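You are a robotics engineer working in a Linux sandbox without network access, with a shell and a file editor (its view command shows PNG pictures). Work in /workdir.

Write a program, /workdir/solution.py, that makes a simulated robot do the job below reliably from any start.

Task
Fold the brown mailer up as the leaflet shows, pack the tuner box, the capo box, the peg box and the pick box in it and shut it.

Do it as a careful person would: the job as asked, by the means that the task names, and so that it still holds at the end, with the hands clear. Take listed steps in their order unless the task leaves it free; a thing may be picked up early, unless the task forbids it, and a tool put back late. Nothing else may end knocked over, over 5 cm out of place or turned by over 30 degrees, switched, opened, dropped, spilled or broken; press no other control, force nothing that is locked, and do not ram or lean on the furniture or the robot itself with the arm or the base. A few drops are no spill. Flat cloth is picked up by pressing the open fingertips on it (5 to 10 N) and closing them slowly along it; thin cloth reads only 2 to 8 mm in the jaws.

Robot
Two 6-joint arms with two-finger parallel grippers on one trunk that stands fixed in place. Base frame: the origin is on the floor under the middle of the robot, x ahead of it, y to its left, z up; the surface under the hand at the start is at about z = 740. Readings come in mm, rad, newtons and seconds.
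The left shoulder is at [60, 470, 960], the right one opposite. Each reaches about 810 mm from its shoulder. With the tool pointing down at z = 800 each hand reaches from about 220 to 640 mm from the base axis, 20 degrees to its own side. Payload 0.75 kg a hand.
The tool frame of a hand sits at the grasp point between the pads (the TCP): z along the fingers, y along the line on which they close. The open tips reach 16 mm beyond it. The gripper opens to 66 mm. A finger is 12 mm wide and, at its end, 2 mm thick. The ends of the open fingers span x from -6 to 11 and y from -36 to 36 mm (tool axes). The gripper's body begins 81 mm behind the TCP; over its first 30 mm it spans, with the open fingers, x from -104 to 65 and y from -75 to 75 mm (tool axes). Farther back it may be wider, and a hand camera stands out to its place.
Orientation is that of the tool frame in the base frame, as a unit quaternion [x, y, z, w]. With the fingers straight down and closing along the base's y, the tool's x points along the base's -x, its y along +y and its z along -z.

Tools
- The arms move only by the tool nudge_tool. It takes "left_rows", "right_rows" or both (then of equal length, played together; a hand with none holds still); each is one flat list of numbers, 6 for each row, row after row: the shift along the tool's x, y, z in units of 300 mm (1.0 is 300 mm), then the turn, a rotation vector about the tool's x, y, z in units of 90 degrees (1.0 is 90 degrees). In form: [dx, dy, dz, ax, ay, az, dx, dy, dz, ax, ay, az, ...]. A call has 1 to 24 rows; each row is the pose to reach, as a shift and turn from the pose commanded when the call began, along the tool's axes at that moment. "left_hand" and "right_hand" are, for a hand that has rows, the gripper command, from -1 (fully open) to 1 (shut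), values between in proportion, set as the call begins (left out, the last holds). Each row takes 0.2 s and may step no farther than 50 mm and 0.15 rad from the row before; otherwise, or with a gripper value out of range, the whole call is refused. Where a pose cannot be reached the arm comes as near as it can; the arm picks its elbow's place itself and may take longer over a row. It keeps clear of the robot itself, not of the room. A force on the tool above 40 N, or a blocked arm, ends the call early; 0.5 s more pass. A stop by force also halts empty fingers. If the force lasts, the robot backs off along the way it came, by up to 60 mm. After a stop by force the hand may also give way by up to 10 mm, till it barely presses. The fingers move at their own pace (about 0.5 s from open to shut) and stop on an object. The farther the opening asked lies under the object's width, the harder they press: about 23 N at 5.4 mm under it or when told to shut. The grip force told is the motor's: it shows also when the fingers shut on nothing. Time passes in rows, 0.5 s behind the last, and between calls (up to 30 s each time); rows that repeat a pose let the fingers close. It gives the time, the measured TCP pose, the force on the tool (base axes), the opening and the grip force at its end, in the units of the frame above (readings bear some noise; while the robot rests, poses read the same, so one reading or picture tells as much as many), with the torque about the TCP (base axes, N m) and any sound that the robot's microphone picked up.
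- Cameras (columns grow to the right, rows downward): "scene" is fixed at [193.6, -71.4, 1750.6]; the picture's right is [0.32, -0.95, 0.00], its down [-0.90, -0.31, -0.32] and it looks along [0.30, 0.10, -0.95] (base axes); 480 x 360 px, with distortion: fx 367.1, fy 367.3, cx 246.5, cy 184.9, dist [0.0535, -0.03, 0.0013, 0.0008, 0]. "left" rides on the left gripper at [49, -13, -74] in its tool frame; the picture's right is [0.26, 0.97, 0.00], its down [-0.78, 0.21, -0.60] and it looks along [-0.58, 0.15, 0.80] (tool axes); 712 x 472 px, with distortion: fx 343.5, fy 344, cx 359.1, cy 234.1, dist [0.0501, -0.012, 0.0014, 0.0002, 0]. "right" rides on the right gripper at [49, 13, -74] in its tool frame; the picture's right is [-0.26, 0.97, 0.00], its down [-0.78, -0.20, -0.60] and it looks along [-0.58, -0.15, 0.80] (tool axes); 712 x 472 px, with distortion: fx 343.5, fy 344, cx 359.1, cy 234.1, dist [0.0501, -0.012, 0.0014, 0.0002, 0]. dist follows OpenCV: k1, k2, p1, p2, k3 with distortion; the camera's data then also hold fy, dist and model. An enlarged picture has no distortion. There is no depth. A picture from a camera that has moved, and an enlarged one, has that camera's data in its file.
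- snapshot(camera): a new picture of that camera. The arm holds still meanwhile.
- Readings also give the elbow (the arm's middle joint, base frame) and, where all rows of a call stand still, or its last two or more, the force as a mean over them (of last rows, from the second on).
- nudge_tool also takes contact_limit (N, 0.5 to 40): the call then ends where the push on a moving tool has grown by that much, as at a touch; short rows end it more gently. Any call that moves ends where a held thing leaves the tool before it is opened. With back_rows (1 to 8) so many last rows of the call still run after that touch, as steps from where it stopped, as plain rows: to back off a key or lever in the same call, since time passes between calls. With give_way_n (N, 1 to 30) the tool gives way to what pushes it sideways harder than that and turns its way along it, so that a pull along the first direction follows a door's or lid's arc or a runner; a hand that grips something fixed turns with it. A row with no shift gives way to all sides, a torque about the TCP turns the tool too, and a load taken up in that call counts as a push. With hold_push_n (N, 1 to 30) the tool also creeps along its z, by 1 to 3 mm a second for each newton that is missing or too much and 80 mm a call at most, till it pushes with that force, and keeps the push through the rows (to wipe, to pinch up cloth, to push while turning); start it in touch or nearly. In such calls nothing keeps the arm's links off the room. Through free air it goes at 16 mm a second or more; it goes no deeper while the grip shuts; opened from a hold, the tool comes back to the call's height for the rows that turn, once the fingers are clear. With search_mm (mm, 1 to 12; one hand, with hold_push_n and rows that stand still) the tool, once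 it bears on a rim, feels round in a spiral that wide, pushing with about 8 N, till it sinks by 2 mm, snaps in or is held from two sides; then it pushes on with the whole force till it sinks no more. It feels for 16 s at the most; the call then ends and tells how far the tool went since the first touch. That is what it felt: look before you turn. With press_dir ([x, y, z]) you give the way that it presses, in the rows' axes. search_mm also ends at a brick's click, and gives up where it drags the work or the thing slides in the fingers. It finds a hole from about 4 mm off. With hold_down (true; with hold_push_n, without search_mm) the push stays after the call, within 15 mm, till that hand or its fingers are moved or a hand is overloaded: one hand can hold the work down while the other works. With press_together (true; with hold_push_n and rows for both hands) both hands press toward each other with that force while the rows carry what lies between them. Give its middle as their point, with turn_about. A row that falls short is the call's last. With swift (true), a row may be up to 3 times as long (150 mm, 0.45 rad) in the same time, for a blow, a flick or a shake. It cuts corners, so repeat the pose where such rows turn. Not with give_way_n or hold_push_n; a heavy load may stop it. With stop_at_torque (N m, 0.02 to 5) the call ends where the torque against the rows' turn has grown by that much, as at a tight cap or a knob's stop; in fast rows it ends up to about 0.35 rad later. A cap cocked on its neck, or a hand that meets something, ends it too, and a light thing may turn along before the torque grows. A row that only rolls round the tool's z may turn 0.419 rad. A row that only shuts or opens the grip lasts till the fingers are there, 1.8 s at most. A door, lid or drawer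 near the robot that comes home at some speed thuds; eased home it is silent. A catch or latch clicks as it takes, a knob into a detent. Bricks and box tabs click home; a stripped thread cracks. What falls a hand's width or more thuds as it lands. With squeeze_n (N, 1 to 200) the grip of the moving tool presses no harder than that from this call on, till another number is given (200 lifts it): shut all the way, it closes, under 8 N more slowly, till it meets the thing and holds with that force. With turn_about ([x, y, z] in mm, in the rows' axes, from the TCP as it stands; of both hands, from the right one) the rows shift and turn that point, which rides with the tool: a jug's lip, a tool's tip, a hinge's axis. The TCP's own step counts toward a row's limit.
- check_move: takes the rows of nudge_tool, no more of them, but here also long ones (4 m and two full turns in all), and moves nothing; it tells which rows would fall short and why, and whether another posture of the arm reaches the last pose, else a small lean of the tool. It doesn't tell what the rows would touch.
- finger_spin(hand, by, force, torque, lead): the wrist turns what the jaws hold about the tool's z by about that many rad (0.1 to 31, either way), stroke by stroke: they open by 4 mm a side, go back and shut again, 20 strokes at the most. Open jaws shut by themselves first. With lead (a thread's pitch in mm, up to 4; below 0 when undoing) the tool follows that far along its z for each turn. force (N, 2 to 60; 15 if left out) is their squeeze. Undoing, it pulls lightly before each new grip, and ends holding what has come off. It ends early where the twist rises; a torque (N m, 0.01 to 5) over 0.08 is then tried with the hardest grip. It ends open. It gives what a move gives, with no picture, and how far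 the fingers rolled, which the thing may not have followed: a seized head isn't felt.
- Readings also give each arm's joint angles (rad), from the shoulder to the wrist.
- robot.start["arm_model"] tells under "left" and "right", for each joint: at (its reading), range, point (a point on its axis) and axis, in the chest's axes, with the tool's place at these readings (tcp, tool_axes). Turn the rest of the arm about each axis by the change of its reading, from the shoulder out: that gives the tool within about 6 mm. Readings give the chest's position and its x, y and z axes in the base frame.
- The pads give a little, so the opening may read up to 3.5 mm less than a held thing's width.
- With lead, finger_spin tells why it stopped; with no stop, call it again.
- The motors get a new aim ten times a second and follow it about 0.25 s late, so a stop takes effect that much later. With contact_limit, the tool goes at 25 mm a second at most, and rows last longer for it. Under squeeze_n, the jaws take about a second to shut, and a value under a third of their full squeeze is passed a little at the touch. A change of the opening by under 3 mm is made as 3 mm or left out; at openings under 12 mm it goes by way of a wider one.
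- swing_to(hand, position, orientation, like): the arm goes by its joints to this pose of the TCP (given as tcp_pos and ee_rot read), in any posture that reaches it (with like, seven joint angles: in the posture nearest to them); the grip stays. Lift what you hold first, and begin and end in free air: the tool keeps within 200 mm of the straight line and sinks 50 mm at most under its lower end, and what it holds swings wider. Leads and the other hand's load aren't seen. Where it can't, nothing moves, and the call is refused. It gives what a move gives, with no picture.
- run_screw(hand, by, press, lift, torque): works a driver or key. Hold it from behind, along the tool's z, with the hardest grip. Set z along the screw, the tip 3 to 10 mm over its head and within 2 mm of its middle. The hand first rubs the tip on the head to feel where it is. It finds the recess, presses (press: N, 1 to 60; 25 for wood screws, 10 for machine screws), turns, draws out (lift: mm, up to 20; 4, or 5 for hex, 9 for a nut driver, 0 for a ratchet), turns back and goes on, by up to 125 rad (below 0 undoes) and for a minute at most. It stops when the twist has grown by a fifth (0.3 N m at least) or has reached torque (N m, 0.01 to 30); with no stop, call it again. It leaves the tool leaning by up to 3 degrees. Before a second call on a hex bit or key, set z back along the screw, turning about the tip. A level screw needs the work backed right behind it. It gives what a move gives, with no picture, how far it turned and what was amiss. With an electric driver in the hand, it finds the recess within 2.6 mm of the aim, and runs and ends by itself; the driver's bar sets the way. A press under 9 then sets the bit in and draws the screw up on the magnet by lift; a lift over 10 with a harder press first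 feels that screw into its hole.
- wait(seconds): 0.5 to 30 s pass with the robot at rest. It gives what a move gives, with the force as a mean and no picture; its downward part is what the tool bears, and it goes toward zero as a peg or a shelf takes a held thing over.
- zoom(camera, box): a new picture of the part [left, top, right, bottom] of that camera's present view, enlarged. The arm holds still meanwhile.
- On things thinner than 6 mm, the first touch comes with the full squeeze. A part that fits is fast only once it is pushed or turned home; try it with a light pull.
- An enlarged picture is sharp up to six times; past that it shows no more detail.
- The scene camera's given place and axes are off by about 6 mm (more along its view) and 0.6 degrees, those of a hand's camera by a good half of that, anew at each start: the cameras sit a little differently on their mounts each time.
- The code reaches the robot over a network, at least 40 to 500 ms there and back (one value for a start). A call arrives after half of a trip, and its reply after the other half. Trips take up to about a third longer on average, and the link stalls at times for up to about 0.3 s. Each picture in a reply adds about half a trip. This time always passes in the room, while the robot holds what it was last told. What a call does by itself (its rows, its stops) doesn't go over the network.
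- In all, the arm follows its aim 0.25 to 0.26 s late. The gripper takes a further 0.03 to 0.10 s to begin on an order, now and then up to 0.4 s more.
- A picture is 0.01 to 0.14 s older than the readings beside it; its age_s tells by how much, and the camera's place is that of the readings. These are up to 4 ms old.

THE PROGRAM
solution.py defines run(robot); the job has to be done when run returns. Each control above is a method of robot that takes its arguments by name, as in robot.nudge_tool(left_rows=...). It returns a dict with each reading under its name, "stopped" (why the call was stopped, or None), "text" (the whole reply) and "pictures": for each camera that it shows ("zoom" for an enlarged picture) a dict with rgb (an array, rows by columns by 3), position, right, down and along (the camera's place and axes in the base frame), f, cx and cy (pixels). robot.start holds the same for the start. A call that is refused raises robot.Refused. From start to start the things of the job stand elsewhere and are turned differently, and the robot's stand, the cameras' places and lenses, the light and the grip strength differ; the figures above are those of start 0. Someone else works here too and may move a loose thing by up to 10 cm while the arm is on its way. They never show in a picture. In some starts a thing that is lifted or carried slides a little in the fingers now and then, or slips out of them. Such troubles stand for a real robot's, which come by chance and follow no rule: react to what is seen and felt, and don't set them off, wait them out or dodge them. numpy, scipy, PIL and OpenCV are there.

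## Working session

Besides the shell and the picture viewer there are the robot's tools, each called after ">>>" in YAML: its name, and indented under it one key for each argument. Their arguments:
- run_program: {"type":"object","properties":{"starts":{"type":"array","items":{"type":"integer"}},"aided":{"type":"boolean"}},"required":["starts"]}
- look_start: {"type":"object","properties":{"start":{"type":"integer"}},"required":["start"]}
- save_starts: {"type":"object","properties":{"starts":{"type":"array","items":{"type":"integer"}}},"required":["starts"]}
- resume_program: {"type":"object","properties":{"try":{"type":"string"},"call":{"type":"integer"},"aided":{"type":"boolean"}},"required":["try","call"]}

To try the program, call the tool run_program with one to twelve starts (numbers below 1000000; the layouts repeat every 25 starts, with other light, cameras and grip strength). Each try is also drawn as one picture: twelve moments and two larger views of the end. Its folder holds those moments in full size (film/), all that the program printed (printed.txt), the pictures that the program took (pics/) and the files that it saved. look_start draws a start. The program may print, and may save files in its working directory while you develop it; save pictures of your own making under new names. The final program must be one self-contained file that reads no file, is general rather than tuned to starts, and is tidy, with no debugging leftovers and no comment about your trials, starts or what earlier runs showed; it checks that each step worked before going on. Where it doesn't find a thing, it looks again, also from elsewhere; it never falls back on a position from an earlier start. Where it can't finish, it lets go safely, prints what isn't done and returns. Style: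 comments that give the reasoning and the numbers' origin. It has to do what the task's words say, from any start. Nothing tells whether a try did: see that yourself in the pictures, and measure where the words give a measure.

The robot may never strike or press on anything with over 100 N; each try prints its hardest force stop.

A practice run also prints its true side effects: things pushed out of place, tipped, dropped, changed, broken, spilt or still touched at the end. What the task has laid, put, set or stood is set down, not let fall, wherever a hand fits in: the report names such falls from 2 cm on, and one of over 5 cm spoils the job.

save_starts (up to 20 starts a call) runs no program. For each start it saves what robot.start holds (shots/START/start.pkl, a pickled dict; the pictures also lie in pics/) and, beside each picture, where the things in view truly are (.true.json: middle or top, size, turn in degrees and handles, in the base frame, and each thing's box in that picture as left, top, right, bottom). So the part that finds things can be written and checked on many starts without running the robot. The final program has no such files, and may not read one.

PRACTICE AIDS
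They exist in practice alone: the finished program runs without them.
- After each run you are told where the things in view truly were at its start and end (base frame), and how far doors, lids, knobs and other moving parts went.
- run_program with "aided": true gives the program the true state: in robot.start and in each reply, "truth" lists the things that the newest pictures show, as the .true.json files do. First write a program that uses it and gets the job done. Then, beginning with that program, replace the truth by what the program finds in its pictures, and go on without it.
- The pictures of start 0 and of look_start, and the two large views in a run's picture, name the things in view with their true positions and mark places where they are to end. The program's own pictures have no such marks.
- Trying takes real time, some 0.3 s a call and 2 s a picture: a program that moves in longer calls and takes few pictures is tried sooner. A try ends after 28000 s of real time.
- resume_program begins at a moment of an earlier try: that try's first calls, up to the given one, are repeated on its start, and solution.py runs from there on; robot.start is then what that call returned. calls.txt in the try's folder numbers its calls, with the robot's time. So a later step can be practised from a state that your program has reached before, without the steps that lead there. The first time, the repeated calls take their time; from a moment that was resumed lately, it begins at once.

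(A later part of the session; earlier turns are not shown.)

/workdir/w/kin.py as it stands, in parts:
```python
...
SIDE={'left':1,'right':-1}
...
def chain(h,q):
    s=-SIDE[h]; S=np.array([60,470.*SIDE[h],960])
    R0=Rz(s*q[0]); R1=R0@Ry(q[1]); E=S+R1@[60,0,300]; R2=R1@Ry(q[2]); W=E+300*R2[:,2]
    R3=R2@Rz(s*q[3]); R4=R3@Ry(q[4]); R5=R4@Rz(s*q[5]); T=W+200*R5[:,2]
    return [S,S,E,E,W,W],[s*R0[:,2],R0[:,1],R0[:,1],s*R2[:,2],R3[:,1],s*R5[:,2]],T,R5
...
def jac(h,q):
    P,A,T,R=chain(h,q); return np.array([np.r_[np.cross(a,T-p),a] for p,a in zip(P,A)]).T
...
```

>>> run_program:
  starts: [18]

```text
start 18: the program ran to its end; ended at 105 s after 44 calls; force stops 0; side effects: none; picture: runs/014_start18/film.png
truly, at the start (base frame, mm): brown mailer middle [335.0, 63.0, 741.0], turned -85.0 degrees; tuner box middle [410.0, 318.0, 750.0], turned -73.0 degrees; brown mailer inside top [339.0, 63.0, 743.0], turned -85.0 degrees; capo box middle [515.0, 324.0, 749.0], turned -103.0 degrees; peg box middle [667.0, -271.0, 750.0], turned -94.0 degrees; pick box middle [432.0, -187.0, 749.0], turned -87.0 degrees; brown mailer left lid wing middle [491.0, 181.0, 741.0], turned to 0.0 degrees (shut 90.0, open 0.0); brown mailer left back ear middle [406.0, 185.0, 741.0], turned to 0.0 degrees (shut 90.0, open 0.0); brown mailer right wall top middle [349.0, -90.0, 741.0], turned to 0.0 degrees (shut 90.0, open 0.0); brown mailer right inner wall middle [352.0, -121.0, 741.0], turned to 0.0 degrees (shut 90.0, open 0.0); brown mailer right outer wall middle [346.0, -59.0, 741.0], turned to -0.0 degrees (shut 90.0, open 0.0); brown mailer left inner wall middle [317.0, 247.0, 741.0], turned to 0.0 degrees (shut 90.0, open 0.0); brown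 mailer right front ear middle [263.0, -59.0, 741.0], turned to -0.0 degrees (shut 90.0, open 0.0); brown mailer left wall top middle [320.0, 216.0, 741.0], turned to 0.0 degrees (shut 90.0, open 0.0); brown mailer right back ear middle [428.0, -43.0, 741.0], turned to 0.0 degrees (shut 90.0, open 0.0); brown mailer left outer wall middle [323.0, 184.0, 741.0], turned to -0.0 degrees (shut 90.0, open 0.0)
truly, at the end (base frame, mm): brown mailer middle [335.0, 63.0, 741.0], turned -85.0 degrees; tuner box middle [410.0, 318.0, 750.0], turned -73.0 degrees; brown mailer inside top [339.0, 63.0, 743.0], turned -85.0 degrees; capo box middle [515.0, 324.0, 749.0], turned -103.0 degrees; peg box middle [667.0, -271.0, 750.0], turned -94.0 degrees; pick box middle [432.0, -187.0, 749.0], turned -87.0 degrees; brown mailer left outer wall middle [323.0, 184.0, 741.0], turned to -0.0 degrees (shut 90.0, open 0.0); brown mailer left wall top middle [320.0, 216.0, 741.0], turned to 0.0 degrees (shut 90.0, open 0.0); brown mailer left inner wall middle [317.0, 247.0, 741.0], turned to 0.0 degrees (shut 90.0, open 0.0); brown mailer left front ear middle [241.0, 169.0, 741.0], turned to -0.0 degrees (shut 90.0, open 0.0); brown mailer left back ear middle [406.0, 185.0, 741.0], turned to 0.0 degrees (shut 90.0, open 0.0); brown mailer front wall middle [251.0, 55.0, 741.0], turned to 0.0 degrees (shut 90.0, open 0.0); brown mailer right inner wall middle [352.0, -121.0, 741.0], turned to 0.0 degrees (shut 90.0, open 0.0); brown mailer back wall middle [418.0, 71.0, 741.0], turned to -0.0 degrees (shut 90.0, open 0.0); brown mailer right wall top middle [349.0, -90.0, 741.0], turned to 0.0 degrees (shut 90.0, open 0.0); brown mailer right front ear middle [263.0, -59.0, 741.0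], turned to -0.0 degrees (shut 90.0, open 0.0)
truly, parts that move: brown mailer left lid wing turns from 90 (shut) to 0 (open) degrees: 0 at the start, 0 to 0 on the way, 0 at the end; brown mailer left back ear turns from 90 (shut) to 0 (open) degrees: 0 at the start, 0 to 0 on the way, 0 at the end; brown mailer right wall top turns from 90 (shut) to 0 (open) degrees: 0 at the start, 0 to 0 on the way, 0 at the end; brown mailer right inner wall turns from 90 (shut) to 0 (open) degrees: 0 at the start, 0 to 0 on the way, 0 at the end; brown mailer right outer wall turns from 90 (shut) to 0 (open) degrees: -0 at the start, -0 to -0 on the way, -0 at the end; brown mailer left inner wall turns from 90 (shut) to 0 (open) degrees: 0 at the start, 0 to 0 on the way, 0 at the end; brown mailer right front ear turns from 90 (shut) to 0 (open) degrees: -0 at the start, -0 to -0 on the way, -0 at the end; brown mailer left wall top turns from 90 (shut) to 0 (open) degrees: 0 at the start, 0 to 0 on the way, 0 at the end
t: 1.7
left_tcp_pos: [301.1, 380.8, 996.0]
left_ee_rot: [0.001, 1.0, 0.004, -0.009]
left_wrist_force: [6.8, -2.1, 1.5]
left_ft_torque: [0.11, 0.12, -0.01]
left_width: 65.9
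left_grip_force: 0.1
left_joint angles: [0.354, -0.298, 0.0, 2.1, -0.002, 1.36, 0.351]
left_elbow: [31.0, 481.1, 1264.0]
right_tcp_pos: [333.8, -113.2, 1043.8]
right_ee_rot: [-0.003, 1.0, -0.005, -0.005]
right_wrist_force: [0.3, -0.7, -0.8]
right_ft_torque: [0.12, -0.17, -0.03]
right_width: 65.9
right_grip_force: 0.0
right_joint angles: [0.915, 0.33, 0.0, 1.178, 0.003, 1.649, 0.909]
right_elbow: [154.0, -348.0, 1225.1]
chest position: [0.0, -0.0, 960.0]
chest axes: [[1.0, 0.0001, 0.0], [-0.0001, 1.0, 0.0], [0.0, 0.0, 1.0]]
[  3.5 -18.9   2.9   1.2  -3.7   5.2]
t: 3.8
left_tcp_pos: [300.6, 381.1, 995.6]
left_ee_rot: [0.002, 1.0, 0.004, -0.009]
left_wrist_force: [5.4, -2.1, 1.8]
left_ft_torque: [0.09, 0.16, -0.03]
left_width: 65.9
left_grip_force: 0.0
left_joint angles: [0.354, -0.3, 0.0, 2.101, -0.002, 1.36, 0.351]
left_elbow: [30.0, 481.1, 1264.1]
right_tcp_pos: [299.2, -379.3, 996.2]
right_ee_rot: [-0.001, 1.0, -0.003, -0.01]
right_wrist_force: [6.0, 1.8, 2.0]
right_ft_torque: [-0.02, 0.26, -0.03]
right_width: 65.9
right_grip_force: 0.2
right_joint angles: [0.361, -0.3, 0.0, 2.101, 0.002, 1.361, 0.358]
right_elbow: [30.0, -481.0, 1263.8]
chest position: [0.0, -0.0, 960.0]
chest axes: [[1.0, 0.0, 0.0], [0.0, 1.0, 0.0], [0.0, 0.0, 1.0]]
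[ -2.5 -15.3   0.4  -1.5  -5.9  -0.2]
0 mean [ 2.8 -0.2  8.4] sd [2.7 2.6 5.1] [ 2.  10.8  6.1  2.3  2.9  2.7]
1 mean [ 2.3 -0.1  9.4] sd [0.8 2.1 1.9] [-0.1  5.3  2.   0.3  2.  -0.7]
2 mean [3.2 0.2 7.4] sd [2.4 1.7 5.7] [2.7 5.6 4.8 2.  1.1 2.5]
3 mean [3.5 0.  8.7] sd [0.7 2.4 0.9] [-0.2 -6.4  0.4 -0.8 -1.7 -2.3]
4 mean [ 2.  -0.2  9.4] sd [1.5 2.5 6.4] [ 2.3  8.   5.3  4.7  3.2 -1.7]
5 mean [ 2.6 -0.3  6.6] sd [0.6 2.4 1.4] [-0.8 -0.1 -0.2  1.8  1.3 -1.1]
left [ -0.5 -15.   -8.8   2.3   0.3  -1.1]
right [  0.5 -11.8  -5.8   0.4  -0.7   1.4]
```

```bash
cd /workdir; cat runs/014_start18/printed.txt | cut -c1-300
```

```text
t: 1.7
left_tcp_pos: [301.1, 380.8, 996.0]
left_ee_rot: [0.001, 1.0, 0.004, -0.009]
left_wrist_force: [6.8, -2.1, 1.5]
left_ft_torque: [0.11, 0.12, -0.01]
left_width: 65.9
left_grip_force: 0.1
left_joint angles: [0.354, -0.298, 0.0, 2.1, -0.002, 1.36, 0.351]
left_elbow: [31.0, 481.1, 1264.0]
right_tcp_pos: [333.8, -113.2, 1043.8]
right_ee_rot: [-0.003, 1.0, -0.005, -0.005]
right_wrist_force: [0.3, -0.7, -0.8]
right_ft_torque: [0.12, -0.17, -0.03]
right_width: 65.9
right_grip_force: 0.0
right_joint angles: [0.915, 0.33, 0.0, 1.178, 0.003, 1.649, 0.909]
right_elbow: [154.0, -348.0, 1225.1]
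chest position: [0.0, -0.0, 960.0]
chest axes: [[1.0, 0.0001, 0.0], [-0.0001, 1.0, 0.0], [0.0, 0.0, 1.0]]
[  3.5 -18.9   2.9   1.2  -3.7   5.2]
t: 3.8
left_tcp_pos: [300.6, 381.1, 995.6]
left_ee_rot: [0.002, 1.0, 0.004, -0.009]
left_wrist_force: [5.4, -2.1, 1.8]
left_ft_torque: [0.09, 0.16, -0.03]
left_width: 65.9
left_grip_force: 0.0
left_joint angles: [0.354, -0.3, 0.0, 2.101, -0.002, 1.36, 0.351]
left_elbow: [30.0, 481.1, 1264.1]
right_tcp_pos: [299.2, -379.3, 996.2]
right_ee_rot: [-0.001, 1.0, -0.003, -0.01]
right_wrist_force: [6.0, 1.8, 2.0]
right_ft_torque: [-0.02, 0.26, -0.03]
right_width: 65.9
right_grip_force: 0.2
right_joint angles: [0.361, -0.3, 0.0, 2.101, 0.002, 1.361, 0.358]
right_elbow: [30.0, -481.0, 1263.8]
chest position: [0.0, -0.0, 960.0]
chest axes: [[1.0, 0.0, 0.0], [0.0, 1.0, 0.0], [0.0, 0.0, 1.0]]
[ -2.5 -15.3   0.4  -1.5  -5.9  -0.2]
0 mean [ 2.8 -0.2  8.4] sd [2.7 2.6 5.1] [ 2.  10.8  6.1  2.3  2.9  2.7]
1 mean [ 2.3 -0.1  9.4] sd [0.8 2.1 1.9] [-0.1  5.3  2.   0.3  2.  -0.7]
2 mean [3.2 0.2 7.4] sd [2.4 1.7 5.7] [2.7 5.6 4.8 2.  1.1 2.5]
3 mean [3.5 0.  8.7] sd [0.7 2.4 0.9] [-0.2 -6.4  0.4 -0.8 -1.7 -2.3]
4 mean [ 2.  -0.2  9.4] sd [1.5 2.5 6.4] [ 2.3  8.   5.3  4.7  3.2 -1.7]
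5 mean [ 2.6 -0.3  6.6] sd [0.6 2.4 1.4] [-0.8 -0.1 -0.2  1.8  1.3 -1.1]
left [ -0.5 -15.   -8.8   2.3   0.3  -1.1]
right [  0.5 -11.8  -5.8   0.4  -0.7   1.4]
```

```bash
cd /workdir; cat > /tmp/a.py <<'EOF'
import pickle,numpy as np,sys
sys.path.insert(0,'w')
from kin import *
np.set_printoptions(precision=1,suppress=True,linewidth=200)
D=pickle.load(open(f'runs/014_start18/lag.pkl','rb'))
for h in SIDE:
  for k in range(6):
    X=D[6*k:6*k+6]; q=X[3][h]['q']; P,A,T,R=chain(h,q)
    lag=np.array([x[h]['qc']-x[h]['q'] for x in X])*1000; s=np.sign([x[h]['d'] for x in X])
    c=np.array([np.linalg.lstsq(np.c_[np.ones(6),s[:,j]].T@np.c_[np.ones(6),s[:,j]]+np.diag([0,.3]),np.c_[np.ones(6),s[:,j]].T@lag[:,j],rcond=None)[0] for j in range(6)])
    print(h,k,'bias',c[:,0],'f',c[:,1],'Jz',jac(h,q)[2],'Jw',np.array([np.cross(a,P[4]-p)[2] for p,a in zip(P,A)])[1:3])
EOF
python3 /tmp/a.py
```

```text
left 0 bias [  0.3 -17.8  -8.2   1.6   1.9  -0.6] f [ 2.8 12.   6.6  1.1  3.8  2.9] Jz [   0.  -455.7 -271.9   96.9   30.7   -0. ] Jw [-428.7 -244.9]
left 1 bias [ -0.1 -16.2  -6.8   0.6  -3.1  -1.3] f [-0.6  3.1  1.6  2.4  2.8  0.8] Jz [   0.  -473.6 -315.4   52.4  -30.4    0. ] Jw [-432.6 -274.4]
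left 2 bias [ -1.1 -15.4  -9.    6.   -1.6  -1.1] f [ 2.9  9.8  6.5  3.9 -1.1  3.4] Jz [   0.  -494.1 -316.6  100.     0.3   -0. ] Jw [-443.3 -265.7]
left 3 bias [ -0.6 -16.5  -6.1   2.4   1.4  -4.5] f [ 0.1  2.  -0.1 -2.9 -0.4 -5.5] Jz [   0.  -451.4 -264.6   58.3   40.4   -0. ] Jw [-372.9 -186. ]
left 4 bias [ -1.1 -19.  -10.    3.3  -0.   -1.3] f [ 3.1 10.4  5.5  2.   3.7  0. ] Jz [   0.  -492.7 -378.3   80.8  -53.9    0. ] Jw [-391.9 -277.6]
left 5 bias [ -1.1 -12.5  -9.6   1.9   1.3  -1.4] f [-0.1  1.   2.2  0.5  0.2 -1.2] Jz [   0.  -412.2 -278.9   10.1  -31.1   -0. ] Jw [-380.4 -247.1]
right 0 bias [  1.1 -10.4  -7.2   0.4  -0.6   3.9] f [1.1 8.5 4.9 4.3 2.1 3.7] Jz [   0.  -424.8 -318.4   53.6   25.1   -0. ] Jw [-313.6 -207.2]
right 1 bias [  1.4 -13.9  -6.1   3.4  -0.8  -0.9] f [ 0.1  1.8  2.1  0.1  1.9 -2. ] Jz [   0.  -440.1 -311.4  103.3   13.9    0. ] Jw [-384.8 -256.1]
right 2 bias [ -1.7 -12.5  -9.7  -0.3   1.4  -1.1] f [ 1.8 10.7  5.6  3.8  2.3  1.1] Jz [   0.  -382.  -306.2   47.7  -37.8   -0. ] Jw [-324.5 -248.7]
right 3 bias [  1.3 -12.9  -6.6  -2.6  -4.4   2.2] f [-0.3  0.4  0.9  2.2 -1.5 -1.1] Jz [   0.  -453.2 -310.5   24.4  -65.2    0. ] Jw [-378.8 -236.1]
right 4 bias [  1.6 -11.5  -1.8  -4.   -0.    6.4] f [ 0.8  4.7 -0.   4.8  2.3 -3.7] Jz [   0.  -339.  -273.6   21.4  -54.3   -0. ] Jw [-256.7 -191.3]
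right 5 bias [ 1.2 -9.8 -5.5  2.9 -0.9 -1.1] f [-1.9 -0.4  0.6  4.3  1.6 -1.2] Jz [   0.  -390.8 -313.6   49.5  -33.     0. ] Jw [-303.  -225.8]
```

```bash
mkdir -p /workdir/w/src; cd /workdir/w/src; cat > a_geom.py <<'EOF'
import numpy as np
import cv2
from scipy.ndimage import map_coordinates
from scipy.optimize import least_squares
from scipy.spatial.transform import Rotation

# --------------------------------------------------------------------------
# Small geometry helpers. Lengths are in mm throughout.
# --------------------------------------------------------------------------
TABLE = 740.0                          # height of the table top, from the task
UP = np.array([0.0, 0.0, 1.0])
MIRROR = np.diag([1.0, -1.0, 1.0])
LEFT, RIGHT = 1, -1                    # a side is the sign of y
HAND = {LEFT: 'left', RIGHT: 'right'}


class Trouble(Exception):
    """A step could not be done; the text says which."""


def sin(deg):
    return np.sin(np.radians(deg))


def cos(deg):
    return np.cos(np.radians(deg))


def unit(v):
    v = np.asarray(v, float)
    return v / np.linalg.norm(v)


def rot(v):
    """Rotation matrix of a rotation vector."""
    return cv2.Rodrigues(np.asarray(v, float))[0]


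def rotvec(R):
    return Rotation.from_matrix(R).as_rotvec()


def rot_y(a):
    c, s = np.cos(a), np.sin(a)
    return np.array([[c, 0, s], [0, 1, 0], [-s, 0, c]])


def rot_z(a):
    c, s = np.cos(a), np.sin(a)
    return np.array([[c, -s, 0], [s, c, 0], [0, 0, 1]])


def wrap(a):
    return (a + np.pi) % (2 * np.pi) - np.pi


def frame(z, y):
    """Tool axes with the fingers along z, closing as nearly along y as can be."""
    z = unit(z)
    y = unit(y - z * np.dot(y, z))
    return np.column_stack([np.cross(y, z), y, z])


EOF
cat > b_arm.py <<'EOF'
from a_geom import *
# --------------------------------------------------------------------------
# Kinematics. Link lengths and ranges are those of robot.start["arm_model"];
# its third joint never moves and is left out.
# --------------------------------------------------------------------------
LOW = np.array([-3.054, -1.815, 0.035, -3.054, -1.832, -3.054])
HIGH = np.array([3.054, 1.222, 3.107, 3.054, 2.199, 3.054])
WRIST_DOWN = np.array([0, 0, 0, 0, 1.5, 0])      # picks the unflipped wrist
DOWN = frame(-UP, [0, 1, 0])

# A joint stops short of its aim by its friction (rad), and sags by its load
# (rad per mm of lever). Both are added to every command, which brings the
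# fingertips from about 8 mm to about 1.5 mm of the wanted path.
FRICTION = np.array([2.7, 11.5, 6.5, 2.5, 2.5, 2.5]) * 1e-3
SAG = np.array([0, 38, 24, 25, 25, 0]) * 1e-6


def shoulder(side):
    return np.array([60.0, 470.0 * side, 960.0])


def chain(side, q):
    """Points on the joint axes, the axes, and the pose of the TCP."""
    s, top = -side, shoulder(side)
    waist = rot_z(s * q[0])
    upper = waist @ rot_y(q[1])
    fore = upper @ rot_y(q[2])
    rolled = fore @ rot_z(s * q[3])
    tool = rolled @ rot_y(q[4]) @ rot_z(s * q[5])
    elbow = top + upper @ [60, 0, 300]
    wrist = elbow + 300 * fore[:, 2]
    points = np.array([top, top, elbow, elbow, wrist, wrist])
    axes = np.array([s * UP, waist[:, 1], waist[:, 1], s * fore[:, 2], rolled[:, 1], s * tool[:, 2]])
    return points, axes, wrist + 200 * tool[:, 2], tool


def forward(side, q):
    return chain(side, q)[2:]


def postures(side, p, R):
    """Both wrist postures that give the pose, with the elbow up."""
    s, w = -side, p - 200 * R[:, 2] - shoulder(side)
    upper, bend = np.hypot(60, 300), np.arctan2(60, 300)
    c = (w @ w - upper ** 2 - 300 ** 2) / (600 * upper)
    if abs(c) > 1:
        return []
    e = np.arccos(c)
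    q0 = np.arctan2(w[1], w[0])
    q1 = np.arctan2(np.hypot(w[0], w[1]), w[2]) - np.arctan2(300 * np.sin(e), upper + 300 * c) - bend
    M = (rot_z(q0) @ rot_y(q1 + e + bend)).T @ R
    q3, q4, q5 = np.arctan2(M[1, 2], M[0, 2]), np.arccos(np.clip(M[2, 2], -1, 1)), np.arctan2(M[2, 1], -M[2, 0])
    return [np.array([s * q0, q1, e + bend, s * q3, q4, s * q5]),
            np.array([s * q0, q1, e + bend, wrap(s * q3 + np.pi), -q4, wrap(s * q5 + np.pi)])]


def sag(side, q):
    points, axes, tcp, _ = chain(side, q)
    load = np.array([tcp, points[4], tcp, tcp, tcp, tcp])
    return SAG * np.cross(axes, load - points)[:, 2]


class Arm:
    """One arm. Its joints read `offset` too little; calibration finds that."""

    def __init__(self, side, start):
        self.side, self.name = side, HAND[side]
        self.offset = np.zeros(6)
        self.mount_error = np.zeros(6)
        self.read(start)
        self.wanted = self.q.copy()             # where the joints should read
        self.command = self.q + sag(side, self.q)
        self.in_step = False                    # is `command` known exactly?
        picture = start['pictures'][self.name]
        p, R = forward(side, self.q)
        view = np.column_stack([picture['right'], picture['down'], picture['along']])
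        self.mount = R.T @ (picture['position'] - p), Rotation.from_matrix(R.T @ view).as_matrix()

    def read(self, reply):
        """Take the readings; the TCP reading refines the rounded joint angles."""
        q = np.delete(np.array(reply[self.name + '_joint angles']), 2)
        p = np.array(reply[self.name + '_tcp_pos'])
        R = Rotation.from_quat(reply[self.name + '_ee_rot']).as_matrix()
        points, axes, tcp, tool = chain(self.side, q)
        J = np.vstack([np.cross(axes, tcp - points).T, 100 * axes.T, 30 * np.eye(6)])
        miss = np.r_[p - tcp, 100 * rotvec(R @ tool.T), np.zeros(6)]
        self.q = q + np.linalg.lstsq(J, miss, rcond=None)[0]
        self.width = reply[self.name + '_width']
        self.force = np.array(reply[self.name + '_wrist_force'])

    def pose(self):
        """Where the TCP truly is."""
        return forward(self.side, self.q + self.offset)

    def aim(self):
        """Where the TCP was last sent."""
        return forward(self.side, self.wanted + self.offset)

    def joints_for(self, pose, near=WRIST_DOWN):
        """The joint readings at a true pose, or None if it is out of reach."""
        found = [q - self.offset for q in postures(self.side, *pose)]
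        found = [q for q in found if (q > LOW + 0.03).all() and (q < HIGH - 0.03).all()]
        return min(found, key=lambda q: np.abs(q - near).sum(), default=None)

    def need_joints(self, pose, near=WRIST_DOWN):
        q = self.joints_for(pose, near)
        if q is None:
            raise Trouble('the %s hand cannot reach %s' % (self.name, np.round(pose[0])))
        return q

    def camera(self, picture, q=None, errors=None):
        """The picture with its camera put where it truly was."""
        errors = np.r_[self.offset, self.mount_error] if errors is None else errors
        p, R = forward(self.side, (self.q if q is None else q) + errors[:6])
        view = R @ rot(errors[9:]) @ self.mount[1]
        return dict(picture, position=p + R @ (self.mount[0] + errors[6:9]),
                    right=view[:, 0], down=view[:, 1], along=view[:, 2])


class Arms:
    """Moves both arms along true paths. A `ways` maps a side to its poses."""

    def __init__(self, robot):
        self.robot = robot
        self.arm = {side: Arm(side, robot.start) for side in HAND}

    def take(self, reply):
        for arm in self.arm.values():
            arm.read(reply)
        return reply

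    def play(self, paths, jaws=None, **options):
        """Run joint paths, one entry a row. Returns why it stopped, or None."""
        count = max(len(path) for path in paths.values())
        plans = {}
        for side, path in paths.items():
            path = np.array([self.arm[side].wanted, *path, *[path[-1]] * (count + 2 - len(path))])
            way = np.clip(np.diff(path, axis=0) / 3e-4, -1, 1)
            way[-2] = way[-3]                   # push till the joints are there, then relax
            plans[side] = [(q, q + sag(side, q) + FRICTION * w) for q, w in zip(path[1:], way)]
        for side, width in (jaws or {}).items():
            options[HAND[side] + '_hand'] = float(np.clip(1 - width / 33, -1, 1))
        for part in np.array_split(np.arange(count + 2), (count + 25) // 24):
            for side, plan in plans.items():
                arm = self.arm[side]
                p0, R0 = forward(side, arm.command)
                poses = [forward(side, plan[i][1]) for i in part]
                rows = [np.r_[R0.T @ (p - p0) / 300, rotvec(R0.T @ R) / (np.pi / 2)] for p, R in poses]
                options[arm.name + '_rows'] = np.concatenate(rows).tolist()
                arm.wanted, arm.command = plan[part[-1]]
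            reply = self.take(self.robot.nudge_tool(**options))
            if reply['stopped']:
                for side in plans:
                    arm = self.arm[side]
                    arm.wanted, arm.command, arm.in_step = arm.q, arm.q + sag(side, arm.q), False
                return reply['stopped']
        return None

    def move(self, ways, step=10.0, turn=0.07, **options):
        """Go straight through the poses, `step` mm and `turn` rad a row at most."""
        now = {side: self.arm[side].aim() for side in ways}
        paths = {side: [self.arm[side].wanted] for side in ways}
        for k in range(max(len(way) for way in ways.values())):
            goal = {side: way[min(k, len(way) - 1)] for side, way in ways.items()}
            spins = {side: rotvec(now[side][1].T @ goal[side][1]) for side in ways}
            n = 1 + int(max(max(np.linalg.norm(goal[side][0] - now[side][0]) / step,
                                np.linalg.norm(spins[side]) / turn) for side in ways))
            for side, path in paths.items():
                p, R = now[side]
                for t in np.arange(1, n + 1) / n:
                    pose = p + t * (goal[side][0] - p), R @ rot(t * spins[side])
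                    path.append(self.arm[side].need_joints(pose, path[-1]))
            now = goal
        return self.play({side: path[1:] for side, path in paths.items()}, **options)

    def swing(self, goals, **options):
        """Go to poses in free air by turning all joints evenly."""
        turns = {side: self.arm[side].need_joints(pose) - self.arm[side].wanted for side, pose in goals.items()}
        for n in range(1, 200):
            paths = {side: self.arm[side].wanted + np.outer(np.arange(n + 1) / n, d) for side, d in turns.items()}
            lines = [[forward(side, q) for q in path] for side, path in paths.items()]
            # A row may step 50 mm and 0.15 rad; the rest is left for the friction term.
            if all(np.linalg.norm(a[0] - b[0]) < 32 and np.linalg.norm(rotvec(a[1].T @ b[1])) < 0.11
                   for line in lines for a, b in zip(line, line[1:])):
                break
        return self.play({side: path[1:] for side, path in paths.items()}, **options)

    def grip(self, jaws, **options):
        """Set the openings (mm) and give the fingers time to get there."""
        return self.play({side: [self.arm[side].wanted] * 3 for side in jaws}, jaws, **options)

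    def park(self, *sides):
        """Take the hands up and out of the scene camera's view of the work."""
        goals = {side: (np.array([290.0, 390.0 * side, 1010.0]), DOWN) for side in sides or HAND}
        self.swing(goals)
        for side in goals:
            arm = self.arm[side]
            if not arm.in_step:
                # Rows count from the last command, which is not reported; swing_to sets it.
                p, R = forward(side, arm.command)
                self.take(self.robot.swing_to(hand=arm.name, position=p.tolist(),
                                              orientation=Rotation.from_matrix(R).as_quat().tolist(),
                                              like=np.insert(arm.command, 2, 0).tolist()))
                arm.in_step = True


EOF
cat > c_model.py <<'EOF'
from b_arm import *
# --------------------------------------------------------------------------
# The mailer. Its own axes: origin in the middle of the floor panel, u toward
# the lid, v to the left, z up from the table. The outlines were measured on
# pictures of the flat blank. A fold angle is 0 when flat, 90 when made.
# --------------------------------------------------------------------------
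CARD = 2.6                     # thickness
HINGE_Z = CARD / 2             # creases lie in the card's middle plane
WALL_U = 55.5                  # creases of the front and back wall
EAR_V, OUTER_V, TOP_V, INNER_V, EDGE_V = 90.0, 93.3, 150.4, 157.0, 211.3
LID_U, FLAP_U, WING_V = 112.3, 218.5, 82.1
TAG = {LEFT: 'L', RIGHT: 'R'}


def make_panels():
    """name -> (parent, point on the crease, crease axis, flat outline)."""
    def flip(points, su, sv):
        return [(su * u, sv * v) for u, v in points]

    def strip(u0, u1, v0, v1):
        return [(-u0, v0), (u0, v0), (u1, v1), (-u1, v1)]

    notch = [(-112 + 11 * sin(a), 11 * cos(a)) for a in range(0, 181, 45)]
    flap = [(FLAP_U, 76.8), (249.5, 76.8), (259.5, 74.1), (266.8, 66.8), (269.5, 56.8)]
    ear = [(58.8, EAR_V), (58.8, 137), (62, 140.2), (94.5, 140.2), (108, 116), (110.5, EAR_V)]
    wing = [(114.8, WING_V), (118, 95), (128, 108), (143, 120), (160, 129.2), (196, 129.2), (212.5, WING_V)]
    panels = {
        'floor': (None, None, None, strip(WALL_U, WALL_U, -OUTER_V, OUTER_V)),
        'front': ('floor', (-WALL_U, 0), (0, 1),
                  [(-WALL_U, -EAR_V), (-WALL_U, EAR_V), (-112, EAR_V)] + notch + [(-112, -EAR_V)]),
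        'back': ('floor', (WALL_U, 0), (0, -1), [(WALL_U, -EAR_V), (WALL_U, EAR_V), (LID_U, EAR_V), (LID_U, -EAR_V)]),
        'lid': ('back', (LID_U, 0), (0, -1), [(LID_U, -WING_V), (LID_U, WING_V), (FLAP_U, WING_V), (FLAP_U, -WING_V)]),
        'flap': ('lid', (FLAP_U, 0), (0, -1), flap + flip(flap[::-1], 1, -1)),
    }
    for s, t in TAG.items():
        panels['backear' + t] = ('back', (0, EAR_V * s), (s, 0), flip(ear, 1, s))
        panels['frontear' + t] = ('front', (0, EAR_V * s), (s, 0), flip(ear, -1, s))
        panels['outer' + t] = ('floor', (0, OUTER_V * s), (s, 0), strip(56.5, 56.5, OUTER_V * s, TOP_V * s))
        panels['top' + t] = ('outer' + t, (0, TOP_V * s), (s, 0), strip(53, 52.6, TOP_V * s, INNER_V * s))
        panels['inner' + t] = ('top' + t, (0, INNER_V * s), (s, 0), strip(52.6, 49.6, INNER_V * s, EDGE_V * s))
        panels['wing' + t] = ('lid', (0, WING_V * s), (s, 0), flip(wing, 1, s))
    return panels


PANELS = make_panels()


class Mailer(dict):
    """The mailer's state: x, y (mm) and yaw (degrees) of its floor, and every fold angle."""

    def __missing__(self, name):
        return 0.0

    def but(self, **changes):
        return Mailer(self, **changes)

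    def axes(self):
        return rot_z(np.radians(self['yaw']))

    def point(self, uvz):
        return np.asarray(uvz, float) @ self.axes().T + [self['x'], self['y'], TABLE]

    def local(self, p):
        return (p - np.array([self['x'], self['y'], TABLE])) @ self.axes()

    def placed(self):
        """name -> (R, t) that take flat coordinates, z from the middle plane, to the room."""
        out = {'floor': (self.axes(), self.point([0, 0, HINGE_Z]))}
        for name, (parent, at, axis, _) in PANELS.items():
            if parent:
                R, t = out[parent]
                fold, at = rot(np.radians(self[name]) * np.array([*axis, 0.0])), np.array([*at, 0.0])
                out[name] = R @ fold, t + R @ (at - fold @ at)
        return out

    def tcp(self, side, uvz, R, tip):
        """The TCP pose that puts the tool point `tip` at uvz.

        All is given as for the left hand, and mirrored for the right one."""
        p = np.asarray(uvz, float) - R @ tip
        if side == RIGHT:
            p, R = MIRROR @ p, MIRROR @ R @ MIRROR
        return self.point(p), self.axes() @ R


EOF
cd ..; cat > dv.py <<'EOF'
"""development harness"""
import sys,os,pickle,time
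sys.path.insert(0,'/workdir/w/src')
import glob,importlib
_last=sorted(os.path.basename(f)[:-3] for f in glob.glob('/workdir/w/src/?_*.py'))[-1]
globals().update({k:v for k,v in vars(importlib.import_module(_last)).items() if not k.startswith('__')})
np.set_printoptions(precision=1,suppress=True,linewidth=200)
SH={'front wall':'front','back wall':'back','lid':'lid','tuck flap':'flap','lid flap':'flap'}
for s,t in (('left','L'),('right','R')):
    SH.update({s+' outer wall':'outer'+t,s+' wall top':'top'+t,s+' inner wall':'inner'+t,s+' front ear':'frontear'+t,s+' back ear':'backear'+t,s+' lid wing':'wing'+t})
def angles(T): return {SH.get(t['name'][13:],t['name'][13:]):t['now'] for t in T or [] if 'now' in t}
def true_pose(T):
    m=[t for t in T or [] if t['name']=='brown mailer']
    if not m: return None
    m=m[0]; yaw=(m['yaw']+180)%180-90
    return dict(x=m['centre'][0],y=m['centre'][1],yaw=yaw,z=m['centre'][2],tilt=m['tilt'])
def tell(T):
    p=true_pose(T)
    return ' '.join(f'{k}={v:.0f}' for k,v in sorted(angles(T).items()) if abs(v)>1.5)+(f" @{p['x']:.0f},{p['y']:.0f},{p['yaw']:.0f}"+(f" z{p['z']:.0f} tilt{p['tilt']}" if p['tilt'] or p['z']>742 else '') if p else '')
class Spy:
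    """wraps the robot: counts calls, keeps the last truth"""
    def __init__(s,r,n=0): s.r=r; s.start=r.start; s.Refused=r.Refused; s.n=n; s.truth=r.start.get('truth'); s.t=r.start.get('t',0); s.known={}; s.log=[]
    def __getattr__(s,k):
        if k.startswith('__'): raise AttributeError(k)
        f=getattr(s.r,k)
        def call(**kw):
            r=f(**kw); s.n+=1; s.t=r.get('t',s.t)
            if r.get('truth'): s.truth=r['truth']; s.known.update(angles(s.truth))
            if r.get('stopped'): print('  !! call',s.n,'STOP',r['stopped'])
            odd=[l for l in r['text'].split('\n') if not l.startswith(('t:','left_','right_','chest','scene','zoom','left:','right:'))]
            if odd and k not in('snapshot','zoom'): print('  !! call',s.n,' | '.join(odd)[:200])
            return r
        return call
def show(g,side,m,tag='',tip=(2.5,0,16.)):
    a=g.arm[side]; p,R=a.pose(); P,S=a.aim(); tip=np.array(tip)*[1,side,1]; A=m.axes()
    print(f"{g.robot.n:3d} {tag} {a.name[0]} tip",m.local(p+R@tip),'lag',A.T@(P+S@tip-p-R@tip),'F',np.round(A.T@a.force),'w',a.width,tell(g.robot.truth))
def mark(g,name,**extra):
    """remember the program state so that a later try can resume here"""
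    r=g.robot; g.robot=None
    pickle.dump((g,r.n,r.known,extra),open(f'mark_{name}.pkl','wb')); g.robot=r; print(f'== mark {name} call {r.n}')
def resumed(robot,run,name):
    g,n,known,extra=pickle.load(open(f'/workdir/runs/{run}/mark_{name}.pkl','rb')); g.robot=Spy(robot,n); g.robot.known=known
    return g,extra
EOF
python3 -c "
import dv; from dv import *
print(Mailer(x=340,y=0).placed()['flap'])"
```

```text
(array([[1., 0., 0.],
       [0., 1., 0.],
       [0., 0., 1.]]), array([340. ,   0. , 741.3]))
```

```bash
cd /workdir; cat > solution.py <<'EOF'
import sys
sys.path.insert(0,'/workdir/w')
from dv import *
def run(robot):
    g=Arms(Spy(robot)); g.park(); m=Mailer(true_pose(robot.start['truth'])); out=dict(start=robot.start,shots=[],lag=[])
    c=robot.snapshot(camera='scene')['pictures']['scene']; out['scene']=c
    d=m.point([30,0,0])-c['position']; z=d@c['along']; u,v=c['cx']+c['f']*(d@c['right'])/z,c['cy']+c['f']*(d@c['down'])/z; k=230*c['f']/z
    r=robot.zoom(camera='scene',box=[int(max(0,u-k*4/3)),int(max(0,v-k)),int(min(480,u+k*4/3)),int(min(360,v+k))]); out['zoom']=r['pictures']['zoom']; out['truth']=r['truth']
    C=m.point([20,0,0])
    for s,a in g.arm.items():
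        for lean,roll,dist,v in (((0,.35),0,330,60),((-.1,.5),1.5,280,30),((-.5,.9),-1.3,260,60),((.3,1.),.4,260,20),((-.6,.1),2.4,260,110),((.3,.3),-1.2,280,110),((0,1.4),0,240,90),((0,1.2),1.5,240,90)):
            R=frame([-lean[0],-s*lean[1],-1],[0,1,0])@rot_z(s*roll); cam=C+[0,s*v,0]-dist*(R@unit([-.35,0,.93]))
            cam[0]=max(cam[0],270); p=cam-R@a.mount[0]; p[2]=max(p[2],830)
            while a.joints_for((p,R)) is None or a.joints_for((p,R))[2]<.6: p=p+[-3,10*s,0]
            g.swing({s:(p,R)}); out['lag'].append(a.pose()[0]-a.aim()[0]); out['shots'].append((s,a.q.copy(),robot.snapshot(camera=a.name)['pictures'][a.name]))
        g.park(s)
    print(np.array(out['lag']).T)
    pickle.dump(out,open('cal.pkl','wb'))
EOF
```

```text
(no output)
```

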